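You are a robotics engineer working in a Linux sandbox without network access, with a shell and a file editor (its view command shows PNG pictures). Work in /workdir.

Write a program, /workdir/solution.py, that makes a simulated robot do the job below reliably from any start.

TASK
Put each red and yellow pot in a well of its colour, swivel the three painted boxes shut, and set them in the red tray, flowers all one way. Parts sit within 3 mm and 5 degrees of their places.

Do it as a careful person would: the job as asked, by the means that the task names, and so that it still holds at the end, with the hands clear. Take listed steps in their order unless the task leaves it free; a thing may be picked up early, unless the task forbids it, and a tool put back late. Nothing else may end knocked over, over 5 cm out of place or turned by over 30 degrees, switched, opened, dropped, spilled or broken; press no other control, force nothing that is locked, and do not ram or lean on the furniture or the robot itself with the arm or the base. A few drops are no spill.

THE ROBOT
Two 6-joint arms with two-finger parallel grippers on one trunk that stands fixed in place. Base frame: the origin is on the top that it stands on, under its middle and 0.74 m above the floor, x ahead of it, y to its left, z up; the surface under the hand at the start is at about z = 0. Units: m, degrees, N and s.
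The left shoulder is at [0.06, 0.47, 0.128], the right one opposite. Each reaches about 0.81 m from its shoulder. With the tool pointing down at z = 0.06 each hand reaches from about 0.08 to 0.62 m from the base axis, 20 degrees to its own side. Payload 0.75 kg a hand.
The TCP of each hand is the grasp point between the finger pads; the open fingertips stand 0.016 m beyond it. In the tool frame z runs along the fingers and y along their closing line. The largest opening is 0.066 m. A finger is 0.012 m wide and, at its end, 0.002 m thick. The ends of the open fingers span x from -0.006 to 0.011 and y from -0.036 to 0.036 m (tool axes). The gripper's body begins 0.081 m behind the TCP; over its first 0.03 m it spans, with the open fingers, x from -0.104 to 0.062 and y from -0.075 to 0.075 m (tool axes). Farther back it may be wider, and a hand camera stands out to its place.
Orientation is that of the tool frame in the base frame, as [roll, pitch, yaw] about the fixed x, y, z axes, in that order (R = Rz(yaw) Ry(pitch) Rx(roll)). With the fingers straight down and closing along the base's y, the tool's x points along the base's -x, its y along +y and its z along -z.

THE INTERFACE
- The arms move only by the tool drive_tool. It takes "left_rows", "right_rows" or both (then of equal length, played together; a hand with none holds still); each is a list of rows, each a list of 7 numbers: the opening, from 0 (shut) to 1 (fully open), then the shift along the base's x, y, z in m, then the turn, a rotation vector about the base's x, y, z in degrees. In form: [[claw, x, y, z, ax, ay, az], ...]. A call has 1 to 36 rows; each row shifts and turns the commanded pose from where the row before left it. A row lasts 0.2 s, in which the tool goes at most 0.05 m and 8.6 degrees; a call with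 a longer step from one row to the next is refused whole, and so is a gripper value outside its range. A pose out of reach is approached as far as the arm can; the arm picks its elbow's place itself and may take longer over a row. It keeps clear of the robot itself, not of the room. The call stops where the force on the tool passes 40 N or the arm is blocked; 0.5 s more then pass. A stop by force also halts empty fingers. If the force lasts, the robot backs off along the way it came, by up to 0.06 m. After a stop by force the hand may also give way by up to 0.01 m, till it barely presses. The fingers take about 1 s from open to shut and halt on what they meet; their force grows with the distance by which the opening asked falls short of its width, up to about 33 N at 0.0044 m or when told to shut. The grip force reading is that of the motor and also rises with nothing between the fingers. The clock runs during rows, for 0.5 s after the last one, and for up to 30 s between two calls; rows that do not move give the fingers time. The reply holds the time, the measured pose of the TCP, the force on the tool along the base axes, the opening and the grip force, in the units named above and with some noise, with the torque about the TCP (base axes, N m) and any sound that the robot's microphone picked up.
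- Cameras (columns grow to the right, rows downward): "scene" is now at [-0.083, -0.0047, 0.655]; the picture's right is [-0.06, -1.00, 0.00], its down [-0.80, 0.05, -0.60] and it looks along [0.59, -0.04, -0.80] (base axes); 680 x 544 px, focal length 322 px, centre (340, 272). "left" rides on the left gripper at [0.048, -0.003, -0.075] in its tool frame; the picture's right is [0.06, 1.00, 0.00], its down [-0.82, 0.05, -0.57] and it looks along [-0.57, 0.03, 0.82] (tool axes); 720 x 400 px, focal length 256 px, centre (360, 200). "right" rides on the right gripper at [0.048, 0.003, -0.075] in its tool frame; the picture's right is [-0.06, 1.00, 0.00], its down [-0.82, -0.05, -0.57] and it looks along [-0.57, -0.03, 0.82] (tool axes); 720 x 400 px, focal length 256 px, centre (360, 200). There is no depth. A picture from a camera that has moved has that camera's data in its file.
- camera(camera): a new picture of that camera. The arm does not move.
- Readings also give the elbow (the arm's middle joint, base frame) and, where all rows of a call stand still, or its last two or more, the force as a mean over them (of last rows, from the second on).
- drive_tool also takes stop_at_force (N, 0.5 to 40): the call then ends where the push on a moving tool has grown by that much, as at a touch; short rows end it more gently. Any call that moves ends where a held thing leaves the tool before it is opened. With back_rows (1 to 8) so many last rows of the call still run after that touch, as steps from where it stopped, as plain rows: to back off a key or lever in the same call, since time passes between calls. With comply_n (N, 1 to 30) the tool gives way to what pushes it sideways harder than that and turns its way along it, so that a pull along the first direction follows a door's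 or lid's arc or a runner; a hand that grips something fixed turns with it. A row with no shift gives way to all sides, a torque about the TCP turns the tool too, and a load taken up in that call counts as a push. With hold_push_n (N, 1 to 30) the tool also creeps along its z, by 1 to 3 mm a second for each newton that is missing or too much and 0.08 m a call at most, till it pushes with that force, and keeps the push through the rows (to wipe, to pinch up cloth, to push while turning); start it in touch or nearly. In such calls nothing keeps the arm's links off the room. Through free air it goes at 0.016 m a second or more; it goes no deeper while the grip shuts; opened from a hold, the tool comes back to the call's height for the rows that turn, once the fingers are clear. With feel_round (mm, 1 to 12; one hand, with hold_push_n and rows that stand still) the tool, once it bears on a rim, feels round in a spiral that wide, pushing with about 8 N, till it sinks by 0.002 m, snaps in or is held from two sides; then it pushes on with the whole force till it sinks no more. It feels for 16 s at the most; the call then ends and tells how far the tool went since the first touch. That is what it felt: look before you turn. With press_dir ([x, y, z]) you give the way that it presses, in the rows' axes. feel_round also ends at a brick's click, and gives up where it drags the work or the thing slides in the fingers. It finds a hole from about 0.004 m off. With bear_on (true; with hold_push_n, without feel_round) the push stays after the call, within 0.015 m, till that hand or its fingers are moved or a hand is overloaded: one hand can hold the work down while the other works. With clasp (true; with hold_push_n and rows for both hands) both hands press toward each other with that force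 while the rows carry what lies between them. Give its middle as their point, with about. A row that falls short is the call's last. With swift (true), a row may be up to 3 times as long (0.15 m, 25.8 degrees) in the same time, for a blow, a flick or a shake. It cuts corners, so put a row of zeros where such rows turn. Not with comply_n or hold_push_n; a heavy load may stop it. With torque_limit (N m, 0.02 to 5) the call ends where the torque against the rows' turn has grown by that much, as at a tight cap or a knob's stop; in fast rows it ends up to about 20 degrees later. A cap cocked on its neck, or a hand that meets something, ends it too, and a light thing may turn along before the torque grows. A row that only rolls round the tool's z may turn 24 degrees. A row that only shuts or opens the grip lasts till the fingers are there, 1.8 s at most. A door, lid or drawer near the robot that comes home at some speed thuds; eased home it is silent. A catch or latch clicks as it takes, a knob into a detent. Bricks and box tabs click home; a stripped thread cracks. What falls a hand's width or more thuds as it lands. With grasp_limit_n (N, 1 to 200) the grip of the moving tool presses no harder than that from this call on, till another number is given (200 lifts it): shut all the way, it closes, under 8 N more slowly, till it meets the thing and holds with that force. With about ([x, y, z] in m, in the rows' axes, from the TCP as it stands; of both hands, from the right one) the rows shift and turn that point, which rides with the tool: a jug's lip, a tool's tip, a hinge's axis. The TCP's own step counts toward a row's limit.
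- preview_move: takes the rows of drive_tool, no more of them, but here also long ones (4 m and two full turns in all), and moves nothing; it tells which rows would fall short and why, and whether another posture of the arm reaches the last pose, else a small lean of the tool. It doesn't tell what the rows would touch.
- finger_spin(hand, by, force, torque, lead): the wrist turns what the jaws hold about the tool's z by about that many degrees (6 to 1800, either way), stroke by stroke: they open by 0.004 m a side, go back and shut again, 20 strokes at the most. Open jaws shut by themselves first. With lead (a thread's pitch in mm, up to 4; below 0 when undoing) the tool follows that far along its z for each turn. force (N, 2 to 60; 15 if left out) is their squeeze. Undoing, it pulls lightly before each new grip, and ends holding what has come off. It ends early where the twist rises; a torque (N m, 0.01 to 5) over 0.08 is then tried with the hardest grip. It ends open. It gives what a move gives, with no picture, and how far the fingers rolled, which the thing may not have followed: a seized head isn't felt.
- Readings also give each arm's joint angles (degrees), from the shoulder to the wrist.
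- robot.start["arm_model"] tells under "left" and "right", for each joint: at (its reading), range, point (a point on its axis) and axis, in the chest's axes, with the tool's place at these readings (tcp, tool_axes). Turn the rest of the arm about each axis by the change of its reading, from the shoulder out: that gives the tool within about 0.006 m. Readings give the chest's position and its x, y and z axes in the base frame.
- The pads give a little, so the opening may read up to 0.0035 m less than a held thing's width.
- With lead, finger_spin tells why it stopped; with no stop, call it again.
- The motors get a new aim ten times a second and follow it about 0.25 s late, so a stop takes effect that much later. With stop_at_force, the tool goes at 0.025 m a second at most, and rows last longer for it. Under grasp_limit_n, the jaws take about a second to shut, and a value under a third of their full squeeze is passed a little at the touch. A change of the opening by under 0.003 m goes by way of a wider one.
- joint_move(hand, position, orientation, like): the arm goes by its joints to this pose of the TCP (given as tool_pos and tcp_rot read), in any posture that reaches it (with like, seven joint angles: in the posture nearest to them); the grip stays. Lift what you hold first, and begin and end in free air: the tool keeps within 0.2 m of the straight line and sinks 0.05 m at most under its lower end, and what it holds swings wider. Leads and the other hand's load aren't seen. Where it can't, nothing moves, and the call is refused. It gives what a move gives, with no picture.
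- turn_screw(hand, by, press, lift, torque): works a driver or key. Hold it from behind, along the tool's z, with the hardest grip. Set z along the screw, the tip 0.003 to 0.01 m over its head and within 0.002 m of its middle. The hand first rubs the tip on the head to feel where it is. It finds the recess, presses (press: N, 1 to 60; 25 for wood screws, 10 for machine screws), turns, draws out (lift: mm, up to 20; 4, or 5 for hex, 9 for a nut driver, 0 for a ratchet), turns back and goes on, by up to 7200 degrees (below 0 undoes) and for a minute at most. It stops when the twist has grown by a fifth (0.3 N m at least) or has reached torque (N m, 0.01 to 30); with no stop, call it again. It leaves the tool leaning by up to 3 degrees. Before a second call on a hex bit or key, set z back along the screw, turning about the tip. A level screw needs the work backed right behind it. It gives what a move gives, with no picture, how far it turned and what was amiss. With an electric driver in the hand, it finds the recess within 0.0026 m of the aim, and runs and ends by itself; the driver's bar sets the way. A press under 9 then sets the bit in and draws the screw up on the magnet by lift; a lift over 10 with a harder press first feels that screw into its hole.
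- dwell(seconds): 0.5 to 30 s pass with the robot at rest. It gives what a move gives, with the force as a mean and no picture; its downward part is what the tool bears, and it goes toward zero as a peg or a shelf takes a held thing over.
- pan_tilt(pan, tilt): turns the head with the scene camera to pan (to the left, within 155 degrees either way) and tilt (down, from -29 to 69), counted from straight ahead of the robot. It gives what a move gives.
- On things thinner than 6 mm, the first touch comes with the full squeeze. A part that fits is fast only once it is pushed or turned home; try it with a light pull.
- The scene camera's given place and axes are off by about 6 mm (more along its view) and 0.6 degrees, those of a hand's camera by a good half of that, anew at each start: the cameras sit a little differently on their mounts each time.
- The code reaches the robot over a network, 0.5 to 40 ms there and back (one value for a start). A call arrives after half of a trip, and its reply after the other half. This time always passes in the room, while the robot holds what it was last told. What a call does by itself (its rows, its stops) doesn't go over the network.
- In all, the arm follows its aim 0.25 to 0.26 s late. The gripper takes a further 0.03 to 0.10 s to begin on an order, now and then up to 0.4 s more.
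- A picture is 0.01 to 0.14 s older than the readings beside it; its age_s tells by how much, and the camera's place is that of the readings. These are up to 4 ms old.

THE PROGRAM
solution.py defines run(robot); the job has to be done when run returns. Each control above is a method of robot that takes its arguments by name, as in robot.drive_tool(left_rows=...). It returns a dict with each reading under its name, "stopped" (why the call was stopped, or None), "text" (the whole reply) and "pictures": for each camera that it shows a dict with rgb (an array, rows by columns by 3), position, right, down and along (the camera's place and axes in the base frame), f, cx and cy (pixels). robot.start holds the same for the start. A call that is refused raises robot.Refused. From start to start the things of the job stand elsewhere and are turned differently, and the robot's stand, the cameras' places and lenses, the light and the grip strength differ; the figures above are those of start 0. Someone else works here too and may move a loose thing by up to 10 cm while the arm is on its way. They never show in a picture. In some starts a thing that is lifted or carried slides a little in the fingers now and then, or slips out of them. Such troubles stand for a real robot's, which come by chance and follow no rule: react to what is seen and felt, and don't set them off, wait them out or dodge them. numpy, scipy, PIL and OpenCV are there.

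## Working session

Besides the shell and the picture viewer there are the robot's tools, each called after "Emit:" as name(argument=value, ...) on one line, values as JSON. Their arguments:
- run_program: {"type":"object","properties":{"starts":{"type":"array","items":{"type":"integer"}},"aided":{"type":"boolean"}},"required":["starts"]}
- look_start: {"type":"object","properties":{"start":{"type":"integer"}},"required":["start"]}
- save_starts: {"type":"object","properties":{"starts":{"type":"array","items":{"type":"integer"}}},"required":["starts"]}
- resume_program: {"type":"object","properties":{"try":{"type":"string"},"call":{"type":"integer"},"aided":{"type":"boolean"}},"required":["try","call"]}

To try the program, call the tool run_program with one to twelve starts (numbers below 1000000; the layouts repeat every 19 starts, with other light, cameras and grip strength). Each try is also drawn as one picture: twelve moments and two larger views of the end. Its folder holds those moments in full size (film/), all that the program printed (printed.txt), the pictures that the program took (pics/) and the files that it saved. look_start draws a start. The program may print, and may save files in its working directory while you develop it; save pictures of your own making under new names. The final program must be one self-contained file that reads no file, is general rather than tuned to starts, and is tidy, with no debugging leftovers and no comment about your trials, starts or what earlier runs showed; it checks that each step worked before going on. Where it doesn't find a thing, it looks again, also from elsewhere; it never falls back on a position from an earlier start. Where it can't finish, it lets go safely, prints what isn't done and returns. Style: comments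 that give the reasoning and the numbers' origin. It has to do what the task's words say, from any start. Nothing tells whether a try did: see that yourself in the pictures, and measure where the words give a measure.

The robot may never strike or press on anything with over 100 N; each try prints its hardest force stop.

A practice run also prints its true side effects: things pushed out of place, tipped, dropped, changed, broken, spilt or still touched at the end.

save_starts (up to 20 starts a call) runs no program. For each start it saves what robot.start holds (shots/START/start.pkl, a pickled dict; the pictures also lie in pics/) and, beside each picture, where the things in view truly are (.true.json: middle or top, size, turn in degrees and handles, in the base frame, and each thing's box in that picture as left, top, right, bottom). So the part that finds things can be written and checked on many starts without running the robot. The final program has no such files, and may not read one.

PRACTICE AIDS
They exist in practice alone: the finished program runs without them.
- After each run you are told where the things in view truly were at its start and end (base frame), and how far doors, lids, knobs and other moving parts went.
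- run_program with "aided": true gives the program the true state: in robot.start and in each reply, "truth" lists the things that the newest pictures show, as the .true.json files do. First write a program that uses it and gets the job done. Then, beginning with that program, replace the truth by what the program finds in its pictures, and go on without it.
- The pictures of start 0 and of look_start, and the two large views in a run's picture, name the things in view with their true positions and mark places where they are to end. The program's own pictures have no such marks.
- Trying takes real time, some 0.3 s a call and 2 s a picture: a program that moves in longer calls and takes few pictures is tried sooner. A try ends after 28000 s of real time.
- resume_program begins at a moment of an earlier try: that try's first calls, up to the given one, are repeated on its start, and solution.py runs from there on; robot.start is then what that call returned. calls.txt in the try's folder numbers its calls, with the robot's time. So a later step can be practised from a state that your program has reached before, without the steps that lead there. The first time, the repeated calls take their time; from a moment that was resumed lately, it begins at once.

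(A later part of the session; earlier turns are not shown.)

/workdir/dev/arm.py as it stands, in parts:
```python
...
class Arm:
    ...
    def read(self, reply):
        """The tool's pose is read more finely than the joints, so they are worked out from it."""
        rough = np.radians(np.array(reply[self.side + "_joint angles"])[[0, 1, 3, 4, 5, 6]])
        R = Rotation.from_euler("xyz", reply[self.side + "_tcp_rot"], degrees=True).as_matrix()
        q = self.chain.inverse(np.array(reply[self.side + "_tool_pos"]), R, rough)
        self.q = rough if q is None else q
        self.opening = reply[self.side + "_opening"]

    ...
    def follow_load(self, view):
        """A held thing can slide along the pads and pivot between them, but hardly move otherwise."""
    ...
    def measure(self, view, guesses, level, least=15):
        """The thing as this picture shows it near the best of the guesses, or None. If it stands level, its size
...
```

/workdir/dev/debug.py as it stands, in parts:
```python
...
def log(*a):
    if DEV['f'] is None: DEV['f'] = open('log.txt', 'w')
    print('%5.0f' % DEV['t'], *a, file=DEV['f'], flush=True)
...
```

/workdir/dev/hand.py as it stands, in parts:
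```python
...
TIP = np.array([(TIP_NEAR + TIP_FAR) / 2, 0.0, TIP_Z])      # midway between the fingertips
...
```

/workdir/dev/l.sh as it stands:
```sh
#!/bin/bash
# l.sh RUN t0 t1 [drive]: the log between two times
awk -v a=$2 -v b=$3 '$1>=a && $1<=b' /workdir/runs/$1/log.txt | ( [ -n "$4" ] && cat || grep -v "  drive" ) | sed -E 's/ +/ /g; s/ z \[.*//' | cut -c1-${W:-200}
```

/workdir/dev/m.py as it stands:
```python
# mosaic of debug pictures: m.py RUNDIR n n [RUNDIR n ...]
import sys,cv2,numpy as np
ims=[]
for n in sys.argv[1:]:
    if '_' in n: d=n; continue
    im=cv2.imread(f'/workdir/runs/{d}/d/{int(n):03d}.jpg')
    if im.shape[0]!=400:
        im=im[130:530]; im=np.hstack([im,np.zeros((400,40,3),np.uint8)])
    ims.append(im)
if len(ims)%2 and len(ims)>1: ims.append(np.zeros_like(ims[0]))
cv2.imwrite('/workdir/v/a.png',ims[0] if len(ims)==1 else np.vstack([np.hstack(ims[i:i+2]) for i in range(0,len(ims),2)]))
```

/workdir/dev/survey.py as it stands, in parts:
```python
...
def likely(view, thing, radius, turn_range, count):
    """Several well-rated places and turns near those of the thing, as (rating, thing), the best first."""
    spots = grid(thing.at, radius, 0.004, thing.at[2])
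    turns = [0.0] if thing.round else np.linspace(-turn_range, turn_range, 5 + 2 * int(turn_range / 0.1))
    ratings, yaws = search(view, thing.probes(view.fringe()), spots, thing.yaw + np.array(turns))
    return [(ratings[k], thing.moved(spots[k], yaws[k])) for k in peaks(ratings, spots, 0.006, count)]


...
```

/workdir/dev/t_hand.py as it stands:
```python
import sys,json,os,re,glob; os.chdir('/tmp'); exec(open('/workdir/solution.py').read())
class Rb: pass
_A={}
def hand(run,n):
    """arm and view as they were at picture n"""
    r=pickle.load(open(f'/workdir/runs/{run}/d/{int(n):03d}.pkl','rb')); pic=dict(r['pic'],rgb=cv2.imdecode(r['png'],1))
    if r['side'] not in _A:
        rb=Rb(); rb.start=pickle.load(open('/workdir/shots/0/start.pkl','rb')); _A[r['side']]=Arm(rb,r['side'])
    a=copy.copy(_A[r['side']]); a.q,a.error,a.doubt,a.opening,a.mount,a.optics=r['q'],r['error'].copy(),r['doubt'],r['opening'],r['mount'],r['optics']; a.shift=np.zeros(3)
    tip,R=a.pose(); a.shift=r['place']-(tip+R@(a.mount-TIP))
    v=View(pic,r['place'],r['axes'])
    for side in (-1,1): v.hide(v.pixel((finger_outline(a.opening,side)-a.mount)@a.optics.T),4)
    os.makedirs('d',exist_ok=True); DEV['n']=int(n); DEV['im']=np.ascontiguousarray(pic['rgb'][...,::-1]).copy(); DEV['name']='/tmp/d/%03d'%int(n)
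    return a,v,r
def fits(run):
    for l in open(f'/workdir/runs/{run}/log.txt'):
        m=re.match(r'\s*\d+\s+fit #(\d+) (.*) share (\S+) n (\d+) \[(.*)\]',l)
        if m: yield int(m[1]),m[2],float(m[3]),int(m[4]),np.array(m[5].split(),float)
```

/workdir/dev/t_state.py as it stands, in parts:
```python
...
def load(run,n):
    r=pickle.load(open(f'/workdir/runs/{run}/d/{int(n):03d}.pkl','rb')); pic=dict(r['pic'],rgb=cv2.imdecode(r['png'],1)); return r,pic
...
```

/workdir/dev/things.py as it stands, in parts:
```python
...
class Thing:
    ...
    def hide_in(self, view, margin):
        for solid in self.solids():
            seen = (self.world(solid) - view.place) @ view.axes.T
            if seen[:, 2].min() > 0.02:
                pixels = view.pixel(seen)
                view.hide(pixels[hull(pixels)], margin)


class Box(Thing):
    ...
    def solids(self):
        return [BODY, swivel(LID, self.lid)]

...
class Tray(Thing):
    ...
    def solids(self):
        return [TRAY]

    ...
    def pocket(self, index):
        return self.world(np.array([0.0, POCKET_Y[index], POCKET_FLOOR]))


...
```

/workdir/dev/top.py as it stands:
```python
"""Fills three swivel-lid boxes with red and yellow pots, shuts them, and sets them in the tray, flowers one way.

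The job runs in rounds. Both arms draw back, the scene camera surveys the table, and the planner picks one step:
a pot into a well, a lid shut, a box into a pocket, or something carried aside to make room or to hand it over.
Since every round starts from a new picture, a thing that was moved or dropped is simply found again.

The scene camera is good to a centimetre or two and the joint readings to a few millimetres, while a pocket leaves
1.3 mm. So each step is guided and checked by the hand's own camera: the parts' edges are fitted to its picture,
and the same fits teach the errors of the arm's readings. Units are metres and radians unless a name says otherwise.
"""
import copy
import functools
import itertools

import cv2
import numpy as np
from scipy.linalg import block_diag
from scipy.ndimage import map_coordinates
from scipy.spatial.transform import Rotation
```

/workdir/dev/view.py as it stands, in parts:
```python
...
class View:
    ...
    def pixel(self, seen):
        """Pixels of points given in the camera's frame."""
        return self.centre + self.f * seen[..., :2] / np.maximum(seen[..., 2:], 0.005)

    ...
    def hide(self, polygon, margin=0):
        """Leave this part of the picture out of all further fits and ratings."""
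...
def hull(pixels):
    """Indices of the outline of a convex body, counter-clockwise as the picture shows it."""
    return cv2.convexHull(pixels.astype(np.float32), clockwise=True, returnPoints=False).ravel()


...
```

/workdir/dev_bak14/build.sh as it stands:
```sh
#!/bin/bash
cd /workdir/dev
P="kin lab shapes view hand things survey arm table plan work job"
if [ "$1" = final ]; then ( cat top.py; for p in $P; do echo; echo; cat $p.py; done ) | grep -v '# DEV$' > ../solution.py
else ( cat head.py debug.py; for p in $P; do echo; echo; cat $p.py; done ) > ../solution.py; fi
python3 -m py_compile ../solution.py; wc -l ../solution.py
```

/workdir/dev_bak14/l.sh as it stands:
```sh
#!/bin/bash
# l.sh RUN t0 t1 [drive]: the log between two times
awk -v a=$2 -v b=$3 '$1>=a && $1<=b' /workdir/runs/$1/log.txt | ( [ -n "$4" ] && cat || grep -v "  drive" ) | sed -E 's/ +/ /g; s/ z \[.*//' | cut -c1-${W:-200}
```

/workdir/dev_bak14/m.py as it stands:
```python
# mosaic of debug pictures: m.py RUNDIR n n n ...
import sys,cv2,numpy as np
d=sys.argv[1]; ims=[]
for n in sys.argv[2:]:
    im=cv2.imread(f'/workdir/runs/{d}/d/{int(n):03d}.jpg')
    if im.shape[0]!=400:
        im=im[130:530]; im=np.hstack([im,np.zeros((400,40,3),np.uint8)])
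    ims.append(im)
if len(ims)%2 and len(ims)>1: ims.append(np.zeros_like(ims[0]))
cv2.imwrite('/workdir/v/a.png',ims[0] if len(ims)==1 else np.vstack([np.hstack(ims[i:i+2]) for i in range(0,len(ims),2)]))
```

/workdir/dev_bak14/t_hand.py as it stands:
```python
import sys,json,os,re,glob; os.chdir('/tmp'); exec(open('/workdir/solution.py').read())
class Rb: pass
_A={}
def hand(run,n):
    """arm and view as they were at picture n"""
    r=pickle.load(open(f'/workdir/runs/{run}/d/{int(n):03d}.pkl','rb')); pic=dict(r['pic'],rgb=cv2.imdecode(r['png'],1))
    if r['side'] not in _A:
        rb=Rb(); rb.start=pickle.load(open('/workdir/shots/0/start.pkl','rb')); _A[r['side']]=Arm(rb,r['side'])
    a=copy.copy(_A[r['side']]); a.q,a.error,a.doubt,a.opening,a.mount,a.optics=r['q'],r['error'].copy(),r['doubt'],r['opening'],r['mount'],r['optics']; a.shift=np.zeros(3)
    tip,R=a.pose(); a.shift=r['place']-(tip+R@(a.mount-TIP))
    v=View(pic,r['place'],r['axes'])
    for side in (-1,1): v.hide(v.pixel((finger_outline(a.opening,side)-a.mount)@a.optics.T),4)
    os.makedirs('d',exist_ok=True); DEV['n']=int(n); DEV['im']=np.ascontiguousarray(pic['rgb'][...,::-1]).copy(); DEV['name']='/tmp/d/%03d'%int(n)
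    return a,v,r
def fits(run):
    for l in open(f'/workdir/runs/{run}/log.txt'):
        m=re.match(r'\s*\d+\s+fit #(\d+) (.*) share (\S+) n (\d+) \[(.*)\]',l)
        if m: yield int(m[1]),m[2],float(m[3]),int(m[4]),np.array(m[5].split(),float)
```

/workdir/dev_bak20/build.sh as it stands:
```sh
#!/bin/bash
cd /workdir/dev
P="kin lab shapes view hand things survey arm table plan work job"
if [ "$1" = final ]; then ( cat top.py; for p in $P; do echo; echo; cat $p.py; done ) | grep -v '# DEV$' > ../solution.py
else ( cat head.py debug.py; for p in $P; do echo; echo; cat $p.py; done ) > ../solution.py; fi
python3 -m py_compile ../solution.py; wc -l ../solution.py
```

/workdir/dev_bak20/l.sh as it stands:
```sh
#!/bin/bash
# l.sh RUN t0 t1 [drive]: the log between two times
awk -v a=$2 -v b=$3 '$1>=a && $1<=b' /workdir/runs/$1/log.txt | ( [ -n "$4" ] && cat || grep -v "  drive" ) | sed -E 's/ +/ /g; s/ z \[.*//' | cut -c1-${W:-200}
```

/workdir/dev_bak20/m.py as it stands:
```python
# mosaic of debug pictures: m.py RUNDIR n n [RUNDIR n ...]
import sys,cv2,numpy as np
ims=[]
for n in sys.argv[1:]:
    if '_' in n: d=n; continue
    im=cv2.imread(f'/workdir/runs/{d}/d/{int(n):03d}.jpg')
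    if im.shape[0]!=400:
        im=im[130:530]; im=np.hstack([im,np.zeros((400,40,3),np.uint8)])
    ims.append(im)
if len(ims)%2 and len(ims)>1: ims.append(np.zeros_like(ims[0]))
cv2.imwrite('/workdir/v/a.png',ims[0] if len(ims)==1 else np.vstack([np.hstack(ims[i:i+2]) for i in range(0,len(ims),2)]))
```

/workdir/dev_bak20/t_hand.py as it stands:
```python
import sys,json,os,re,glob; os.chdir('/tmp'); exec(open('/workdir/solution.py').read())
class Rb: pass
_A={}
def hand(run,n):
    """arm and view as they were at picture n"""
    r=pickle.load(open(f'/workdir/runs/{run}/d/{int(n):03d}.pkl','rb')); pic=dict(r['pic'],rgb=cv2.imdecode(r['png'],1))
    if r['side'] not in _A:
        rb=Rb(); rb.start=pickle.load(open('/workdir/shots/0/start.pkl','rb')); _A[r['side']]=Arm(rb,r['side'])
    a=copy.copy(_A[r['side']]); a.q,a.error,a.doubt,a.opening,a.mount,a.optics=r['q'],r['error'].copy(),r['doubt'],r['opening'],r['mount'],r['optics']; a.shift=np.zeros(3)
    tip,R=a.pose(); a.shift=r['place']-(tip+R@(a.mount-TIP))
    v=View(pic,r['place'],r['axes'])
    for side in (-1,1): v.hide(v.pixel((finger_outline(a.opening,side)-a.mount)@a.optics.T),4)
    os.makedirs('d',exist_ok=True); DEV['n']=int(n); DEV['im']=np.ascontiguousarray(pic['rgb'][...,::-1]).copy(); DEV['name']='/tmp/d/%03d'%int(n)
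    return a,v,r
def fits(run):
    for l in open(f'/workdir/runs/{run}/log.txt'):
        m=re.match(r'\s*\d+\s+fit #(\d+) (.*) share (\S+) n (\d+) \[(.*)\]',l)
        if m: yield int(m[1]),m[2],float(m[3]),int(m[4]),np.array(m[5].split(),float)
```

```bash
cd /workdir/dev; cat > t_moves.py <<'EOF'
import re,glob,numpy as np
for f in sorted(glob.glob('/workdir/runs/0*/log.txt')):
    L=open(f).read().split('\n'); prev=None; tr=None
    for l in L:
        if 'SURVEY' in l:
            cur=[(m[0],int(m[1]),int(m[2]),m[3]) for m in re.findall(r'([brty])\((-?\d+),(-?\d+)(?:,(-?\d+))?',l)]
            if tr and prev and 'start45' not in f:
                d=lambda a,b: np.hypot(a[1]-b[1],a[2]-b[2])+1e3*(a[0]!=b[0])
                gone=[a for a in prev if min(d(a,b) for b in cur)>15]; new=[a for a in cur if min(d(a,b) for b in prev)>15]
                print(f[14:-8],l.split()[0],gone,'->',new)
            prev=cur; tr=None
        if 'not where it was' in l or 'been turned' in l: tr=1
EOF
python3 t_moves.py | tr -d "'" | cut -c1-170
```

```text
008_start2 68 [(b, 157, -275, 6), (r, 368, -307, )] -> []
008_start7 87 [(y, 535, -227, )] -> [(y, 483, -169, )]
008_start7 151 [(b, 410, -198, -56), (r, 121, -198, )] -> [(b, 423, -206, -52)]
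008_start7 181 [] -> []
008_start7 216 [] -> []
008_start7 230 [] -> []
008_start7 283 [] -> []
008_start7 300 [] -> []
008_start7 314 [] -> []
008_start7 331 [] -> []
008_start7 348 [] -> []
008_start7 361 [] -> []
008_start7 378 [] -> []
008_start7 392 [] -> []
008_start7 427 [] -> []
008_start7 441 [] -> []
008_start7 457 [] -> []
008_start7 475 [] -> []
008_start7 491 [] -> []
008_start7 526 [] -> []
008_start7 539 [] -> []
008_start7 575 [] -> []
008_start7 592 [] -> []
008_start7 606 [] -> []
008_start7 620 [] -> []
008_start7 635 [] -> []
008_start7 649 [] -> []
008_start7 665 [] -> []
008_start7 679 [] -> []
008_start7 693 [] -> []
008_start7 707 [] -> []
008_start7 792 [] -> []
008_start7 807 [] -> []
008_start7 819 [] -> []
008_start7 870 [] -> []
008_start7 946 [] -> []
008_start7 1060 [] -> []
008_start7 1094 [] -> []
008_start7 1130 [] -> []
008_start7 1141 [] -> []
008_start7 1154 [] -> []
008_start7 1171 [] -> []
008_start7 1183 [] -> []
008_start7 1236 [] -> []
008_start7 1253 [] -> []
008_start7 1308 [] -> []
008_start7 1319 [] -> []
008_start7 1335 [] -> []
009_start2 245 [] -> []
009_start2 256 [] -> []
009_start2 266 [] -> []
009_start2 277 [] -> []
009_start2 288 [] -> []
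009_start2 299 [] -> []
009_start7 320 [] -> []
010_start2 49 [(r, 368, -307, )] -> [(r, 361, -365, )]
011_start2 154 [] -> []
011_start2 163 [] -> []
011_start7 39 [(r, 297, -143, )] -> [(r, 308, -241, )]
013_start22 439 [(b, 333, 78, 11), (b, 321, 145, 11), (t, 333, 78, 11)] -> [(b, 379, 113, 40), (b, 335, 165, 40), (t, 379, 113, 40)]
013_start22 473 [(b, 379, 113, 40), (b, 335, 165, 40), (t, 379, 113, 40)] -> [(b, 423, 152, 62), (b, 363, 184, 62), (t, 423, 152, 62)]
013_start27 564 [] -> []
013_start27 622 [] -> []
013_start36 228 [] -> []
013_start36 278 [] -> []
014_start20 118 [(r, 280, -168, )] -> [(r, 210, -194, )]
014_start25 538 [] -> []
014_start31 31 [(b, 377, 266, 141)] -> [(b, 440, 320, 83)]
014_start32 471 [] -> []
015_start30 107 [(y, 138, 86, )] -> [(y, 69, 106, )]
015_start30 289 [] -> []
015_start30 533 [] -> []
015_start30 587 [] -> []
015_start30 640 [] -> []
015_start34 516 [] -> []
015_start34 590 [] -> []
015_start34 651 [] -> []
015_start34 717 [] -> []
015_start34 782 [] -> []
015_start34 948 [] -> []
015_start37 46 [(r, 281, -260, )] -> [(r, 282, -206, )]
020_start226 118 [(r, 301, -192, )] -> [(r, 243, -214, )]
020_start249 212 [] -> []
020_start44 85 [(r, 148, -145, )] -> [(r, 198, -221, )]
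021_start1001 284 [] -> []
021_start1002 198 [(r, 181, -268, )] -> [(r, 133, -334, )]
021_start1006 17 [(b, 336, 333, 93)] -> [(b, 287, 255, 135)]
021_start1007 363 [(t, 314, -87, -28)] -> [(t, 255, -10, -51)]
021_start1011 672 [] -> []
```

```bash
cd /workdir/dev; W=170 ./l.sh 021_start1001 262 300 | grep -v travel; echo; W=170 ./l.sh 021_start1011 636 657 | grep -v travel
```

```text
 268 fit #57 box share 0.85 n 96 [ 448.6 -220.4 34.5 0.9 -0.1 -0.2 0. 0.4 0.4 0.2]
 272 SURVEY #58 cpu 40 b(177,255,-51,l129RY|0.97 0.78) b(357,281,-166,l131RY|0.95 0.67) b(448,-220,36,l0RYS|0.92 0.78) t(370,15,-44|0.00 0.00)
 272 STEP shut [356.8 281.5] left -0.57 0.0
 278 fit #59 box share 0.90 n 269 [ 356.3 281.3 -166.8 130.3 0. 0.2 0.2 0.1 0.3 0.1]
 278 offset [-0.3 -0.1 0. ] -0.0
 278 fit #59 red pot share 1.00 n 48 [333.6 276.3 -0. 0. 1.5 0.1 -1.7 3.5 3.5 0. ]
 278 in well [-2.7 0. -1.1] 1.694452576646891
 278 wells True
 278 fit #59 yellow pot share 1.00 n 48 [380.4 284.8 -0. 0. 1.7 -0.3 0.5 2.2 2.7 0. ]
 278 in well [ 2. -1.4 -1.4] 0.5796219365206821
 278 wells True
 280 fit #60 box share 0.36 n 17 [ 355.2 282.5 -167.7 130.8 0.2 -0.1 0. 1.4 2.3 2.8]
 280 TROUBLE the box is not where it was 
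 284 SURVEY #61 cpu 44 b(177,255,-51,l129RY|0.98 0.79) b(357,281,-166,l131RY|0.95 0.66) b(448,-220,35,l0RYS|0.91 0.78) t(370,15,-44|0.00 0.00)
 284 STEP shut [356.8 281.4] left 0.22 0.0
 289 fit #62 box share 0.90 n 308 [ 356.8 281.5 -166.9 130.3 -0.3 0.1 -0.1 0.2 0.3 0.1]
 289 offset [-0.1 0. 0.2] -0.0
 289 fit #62 red pot share 1.00 n 48 [333.2 276.5 0. 0. 1.6 0.1 -1. 4. 4.1 0. ]
 289 in well [-2.5 0.1 -1.3] 1.034459317719906
 289 wells True
 289 fit #62 yellow pot share 1.00 n 48 [381.2 285.2 0. 0. 1.2 -0.2 -0. 2. 2.7 0. ]
 289 in well [ 2. -1.2 -1.2] 0.18888304990794255
 289 wells True
 291 fit #63 box share 0.73 n 32 [ 355.7 282.8 -166.7 130.1 -1.1 0.2 -0.1 1.5 2. 2.8]

 643 fit #117 box share 0.96 n 108 [213.4 -8.3 -28.9 -0.2 1.3 0.1 -0. 0.3 0.3 0.2]
 643 offset [ 3.6 5.5 -1.2] 3.0
 644 fit #118 box share 0.95 n 107 [211.8 -11. -28.9 -0.2 0.1 0.2 0.1 0.1 0.2 0.2]
 646 fit #119 box share 0.83 n 86 [211.9 -11.1 -28.9 -0.2 -0.2 0.2 0.1 0.1 0.1 0.1]
 648 gripped box 0.047 [-1.1 -1.4 -1.3] [-15.1 -0. 12.7]
 653 fit #120 hold box share 0.78 n 73 [-0.1 0. -0.4 -0. 0.3 0.6 -0.2]
 653 fit #120 tray share 0.63 n 85 [361.2 120.2 -89.1 0. 0.5 -0.1 -0.2 8. 0.3 0. ]
 653 offset [-16.3 4.2 -0.6] 2.0
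 655 fit #121 hold box share 0.83 n 78 [-0. 0. 0.2 0.2 -0.2 0.2 -0.2]
 655 fit #121 tray share 0.42 n 19 [361. 120.3 -89. 0. -0.2 -0. 0. 8. 0.3 0.2]
 655 TROUBLE the tray is not where it was 
```

```bash
cd /workdir/dev; python3 m.py 021_start1001 60 63 021_start1011 120 121; grep "STEP seat" ../runs/021_start1011/log.txt; cd ../runs; echo; grep -h "fit #.* tray " 01[345]*/log.txt 02*/log.txt | awk '{gsub(/[\[\]]/," "); s=$16>$17?$16:$17; printf "%.1f\n", (s>1? int(s):s)}' | sort -n | uniq -c | tr '\n' ';'
```

```text
  513 STEP seat left box (188,-5)->(378,117) merit 1.96 grip x14 z18 yaw 180 lean 0 open 63
  559 STEP seat left box (425,330)->(446,116) merit 1.05 grip x14 z18 yaw 180 lean 0 open 63
  635 STEP seat left box (210,-14)->(309,117) merit 0.98 grip x-14 z18 yaw 0 lean 0 open 63
  683 STEP seat left box (210,-14)->(309,117) merit 0.97 grip x14 z18 yaw 180 lean 0 open 63

     50 0.1;     86 0.2;    132 0.3;    108 0.4;     34 0.5;     18 0.6;      8 0.7;     10 0.8;     22 0.9;      9 1.0;      1 2.0;      3 5.0;      2 6.0;      4 7.0;     10 8.0;
```

View /workdir/v/a.png

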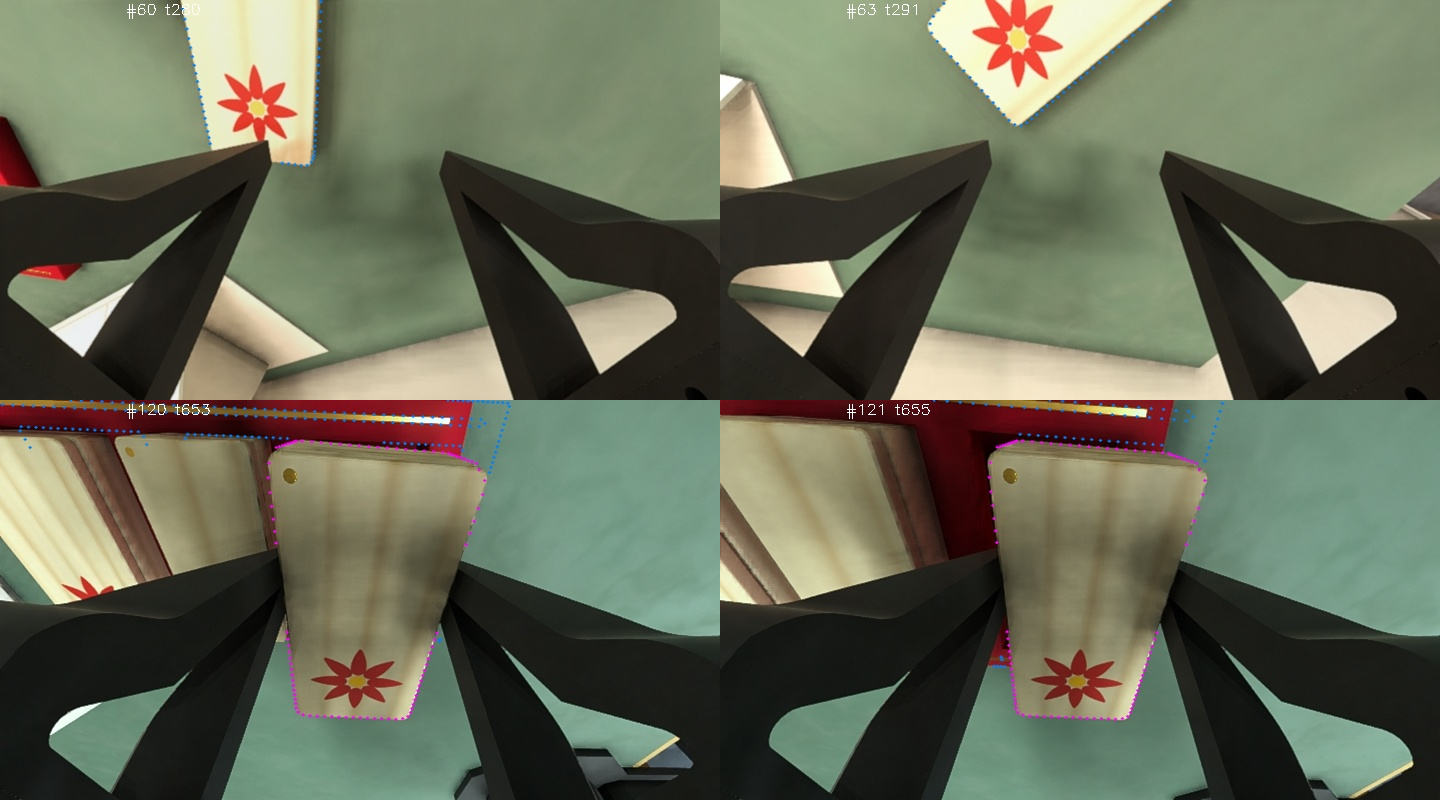

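```bash
cd /workdir/runs; grep "fit #.* tray " 01[345]*/log.txt 02*/log.txt | awk '{gsub(/[\[\]]/," "); s=$17>$18?$17:$18; if (s>1.5) print $1,$2,$4,$7,$9,$10,$11,$17,$18,$19}'
```

```text
013_start22/log.txt: 424 #79 0.00 0 357.7 74.2 8. 8. 5.7
013_start22/log.txt: 458 #85 0.00 0 409.1 130.2 8. 8. 5.7
013_start23/log.txt: 545 #103 0.69 36 382.8 132.5 8. 0.6 0.3
013_start27/log.txt: 548 #109 0.00 0 389.2 140.1 8. 8. 5.7
013_start27/log.txt: 618 #121 0.76 37 380.8 164.1 2.6 7.6 0.3
013_start33/log.txt: 487 #100 0.78 35 347.8 68.3 8. 0.6 0.3
014_start25/log.txt: 532 #105 0.75 83 324.4 14.4 0.6 1.9 0.2
014_start26/log.txt: 542 #100 0.80 80 287.9 101.8 1.8 7.8 0.2
014_start32/log.txt: 466 #93 0.81 73 353.1 -0.6 5.7 5.7 0.2
014_start32/log.txt: 497 #100 1.00 25 355.8 0.6 5.6 5.8 0.4
014_start32/log.txt: 519 #104 0.96 108 353.4 4.1 5.7 5.6 0.1
015_start30/log.txt: 514 #98 0.75 9 339.6 48.5 4.4 6.7 2.1
015_start30/log.txt: 568 #106 0.65 11 355.7 70.4 1.9 1. 1.2
015_start30/log.txt: 620 #114 0.75 9 355.3 68.8 4.8 6.6 2.1
015_start30/log.txt: 672 #122 0.58 15 355.8 69.6 1.8 1. 1.2
015_start34/log.txt: 560 #100 0.88 15 318.5 75.6 0.9 8. 0.9
015_start34/log.txt: 698 #124 0.43 9 309.4 70.5 1.6 8. 1.9
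015_start34/log.txt: 812 #143 0.89 109 303.7 61.5 2.3 0.6 0.1
015_start34/log.txt: 827 #146 0.85 77 307.6 61.7 8. 0.9 0.2
015_start34/log.txt: 839 #148 0.88 77 307.4 60. 7.9 1. 0.2
015_start34/log.txt: 850 #150 0.82 70 307.3 58.8 7.9 1. 0.2
021_start1011/log.txt: 653 #120 0.63 85 361.2 120.2 8. 0.3 0.
021_start1011/log.txt: 655 #121 0.42 19 361. 120.3 8. 0.3 0.2
```

```bash
cd /workdir/dev; cat > t_y.py <<'EOF'
exec(open('/workdir/dev/t_hand.py').read())
np.set_printoptions(precision=2,suppress=True)
def held(run,n):
    a,v,r=hand(run,n)
    if r['load']:
        a.load=Box(np.zeros(3),0,r['load'][1]); a.hold=r['hold']; a.follow_load(v)
        for solid in a.load.solids():
            px=v.pixel((solid@a.hold[0].T+a.hold[1]+TIP-a.mount)@a.optics.T); v.hide(px[hull(px)],3)
    return a,v
a,v=held('021_start1011',120)
known=Tray([0.3775,0.116,0],np.radians(-90.5)); known.taken=[1,2] if np.linalg.norm(known.pocket(2)[:2]-[.446,.116])<.01 else [0,1]
rated=likely(v,known,0.028,0.2,8)
for r,g in rated: print(round(r,3),g.at*1000,np.degrees(g.yaw))
cols=np.array([[128,128,128],[0,140,0],[120,200,230],[0,0,255],[0,255,255],[0,0,0],[255,255,255],[200,0,200]],np.uint8)
lab=[cols[v.label]]
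for g in [known,Tray([0.374,0.120,0],np.radians(-89))]:
    l=v.label.copy()
    for k in known.taken: Box(rated[0][1].pocket(k),rated[0][1].yaw).hide_in(v,5)
    b=copy.copy(a); b.measure(v,[g],True); v.label=l
a,v,r=hand('021_start1001',60); lab.append(cols[v.label]); print(v.rgb[50,250],v.rgb[20,220],v.rgb[60,300],v.rgb[60,400])
print(open('/tmp/log.txt').read())
cv2.imwrite('/workdir/v/a.png',np.hstack(lab))
EOF
python3 t_y.py
```

```text
0.258 [373.5 128.    0. ] -87.63521102434589
0.252 [361.5 124.    0. ] -84.77042204869177
0.246 [373.5 120.    0. ] -90.5
0.226 [353.5 124.    0. ] -84.77042204869177
0.225 [385.5 128.    0. ] -87.63521102434589
0.223 [357.5 132.    0. ] -90.5
0.209 [393.5 128.    0. ] -87.63521102434589
0.207 [365.5 132.    0. ] -87.63521102434589
[236. 237. 187.] [235. 238. 206.] [232. 224. 174.] [129. 145. 114.]
    0   fit #120 hold box share 0.78 n 73 [-0.13  0.01 -0.36 -0.01  0.25  0.58 -0.2 ]
    0   fit #120 tray share 0.17 n 18 [377.56 118.82 -90.58   0.     0.41  -0.08  -0.13   0.51   0.32   0.14]
    0   fit #120 tray share 0.74 n 92 [376.17 120.39 -89.1    0.     0.44  -0.08  -0.2    0.48   0.29   0.04]
```

```bash
cd /workdir; ls; ls dev; cat dev/build.sh; wc -l dev/*.py solution.py
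```

```text
__pycache__
dev
dev_bak14
dev_bak20
pics
runs
shots
solution.py
start0
v
arm.py
build.sh
c.py
col.py
debug.py
exp_base.py
exp_flip.py
exp_nut.py
fric.py
geo.py
hand.py
head.py
job.py
kin.py
l.sh
lab.py
labshow.py
lib.py
m.py
plan.py
s.sh
shapes.py
survey.py
t_all.py
t_all2.py
t_cal.py
t_cal0.py
t_cls.py
t_dims.py
t_fit.py
t_hand.py
t_lab.py
t_mount.py
t_moves.py
t_plan.py
t_pot.py
t_seat.py
t_show.py
t_state.py
t_stuck.py
t_sur.py
t_sys.py
t_sys2.py
t_x.py
t_y.py
table.py
things.py
tips.py
top.py
verify.py
view.py
work.py
#!/bin/bash
cd /workdir/dev
P="geo kin lab shapes view hand things survey arm table plan work job"
if [ "$1" = final ]; then ( cat top.py; for p in $P; do echo; echo; cat $p.py; done ) | grep -v '# DEV$' > ../solution.py
else ( cat top.py head.py debug.py; for p in $P; do echo; echo; cat $p.py; done ) > ../solution.py; fi
python3 -m py_compile ../solution.py; wc -l ../solution.py
   324 dev/arm.py
     9 dev/c.py
    17 dev/col.py
    54 dev/debug.py
    46 dev/exp_base.py
    23 dev/exp_flip.py
    18 dev/exp_nut.py
    25 dev/fric.py
    24 dev/geo.py
    69 dev/hand.py
     1 dev/head.py
   238 dev/job.py
    43 dev/kin.py
    28 dev/lab.py
    10 dev/labshow.py
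    10 dev/lib.py
    11 dev/m.py
   270 dev/plan.py
    60 dev/shapes.py
   133 dev/survey.py
    28 dev/t_all.py
    12 dev/t_all2.py
    26 dev/t_cal.py
     5 dev/t_cal0.py
    13 dev/t_cls.py
    50 dev/t_dims.py
    67 dev/t_fit.py
    18 dev/t_hand.py
    10 dev/t_lab.py
    13 dev/t_mount.py
    12 dev/t_moves.py
    39 dev/t_plan.py
    21 dev/t_pot.py
    25 dev/t_seat.py
    12 dev/t_show.py
    17 dev/t_state.py
     9 dev/t_stuck.py
    30 dev/t_sur.py
    31 dev/t_sys.py
     5 dev/t_sys2.py
    12 dev/t_x.py
    22 dev/t_y.py
   177 dev/table.py
   135 dev/things.py
    46 dev/tips.py
    19 dev/top.py
    15 dev/verify.py
   299 dev/view.py
   411 dev/work.py
  2311 solution.py
  5303 total
```

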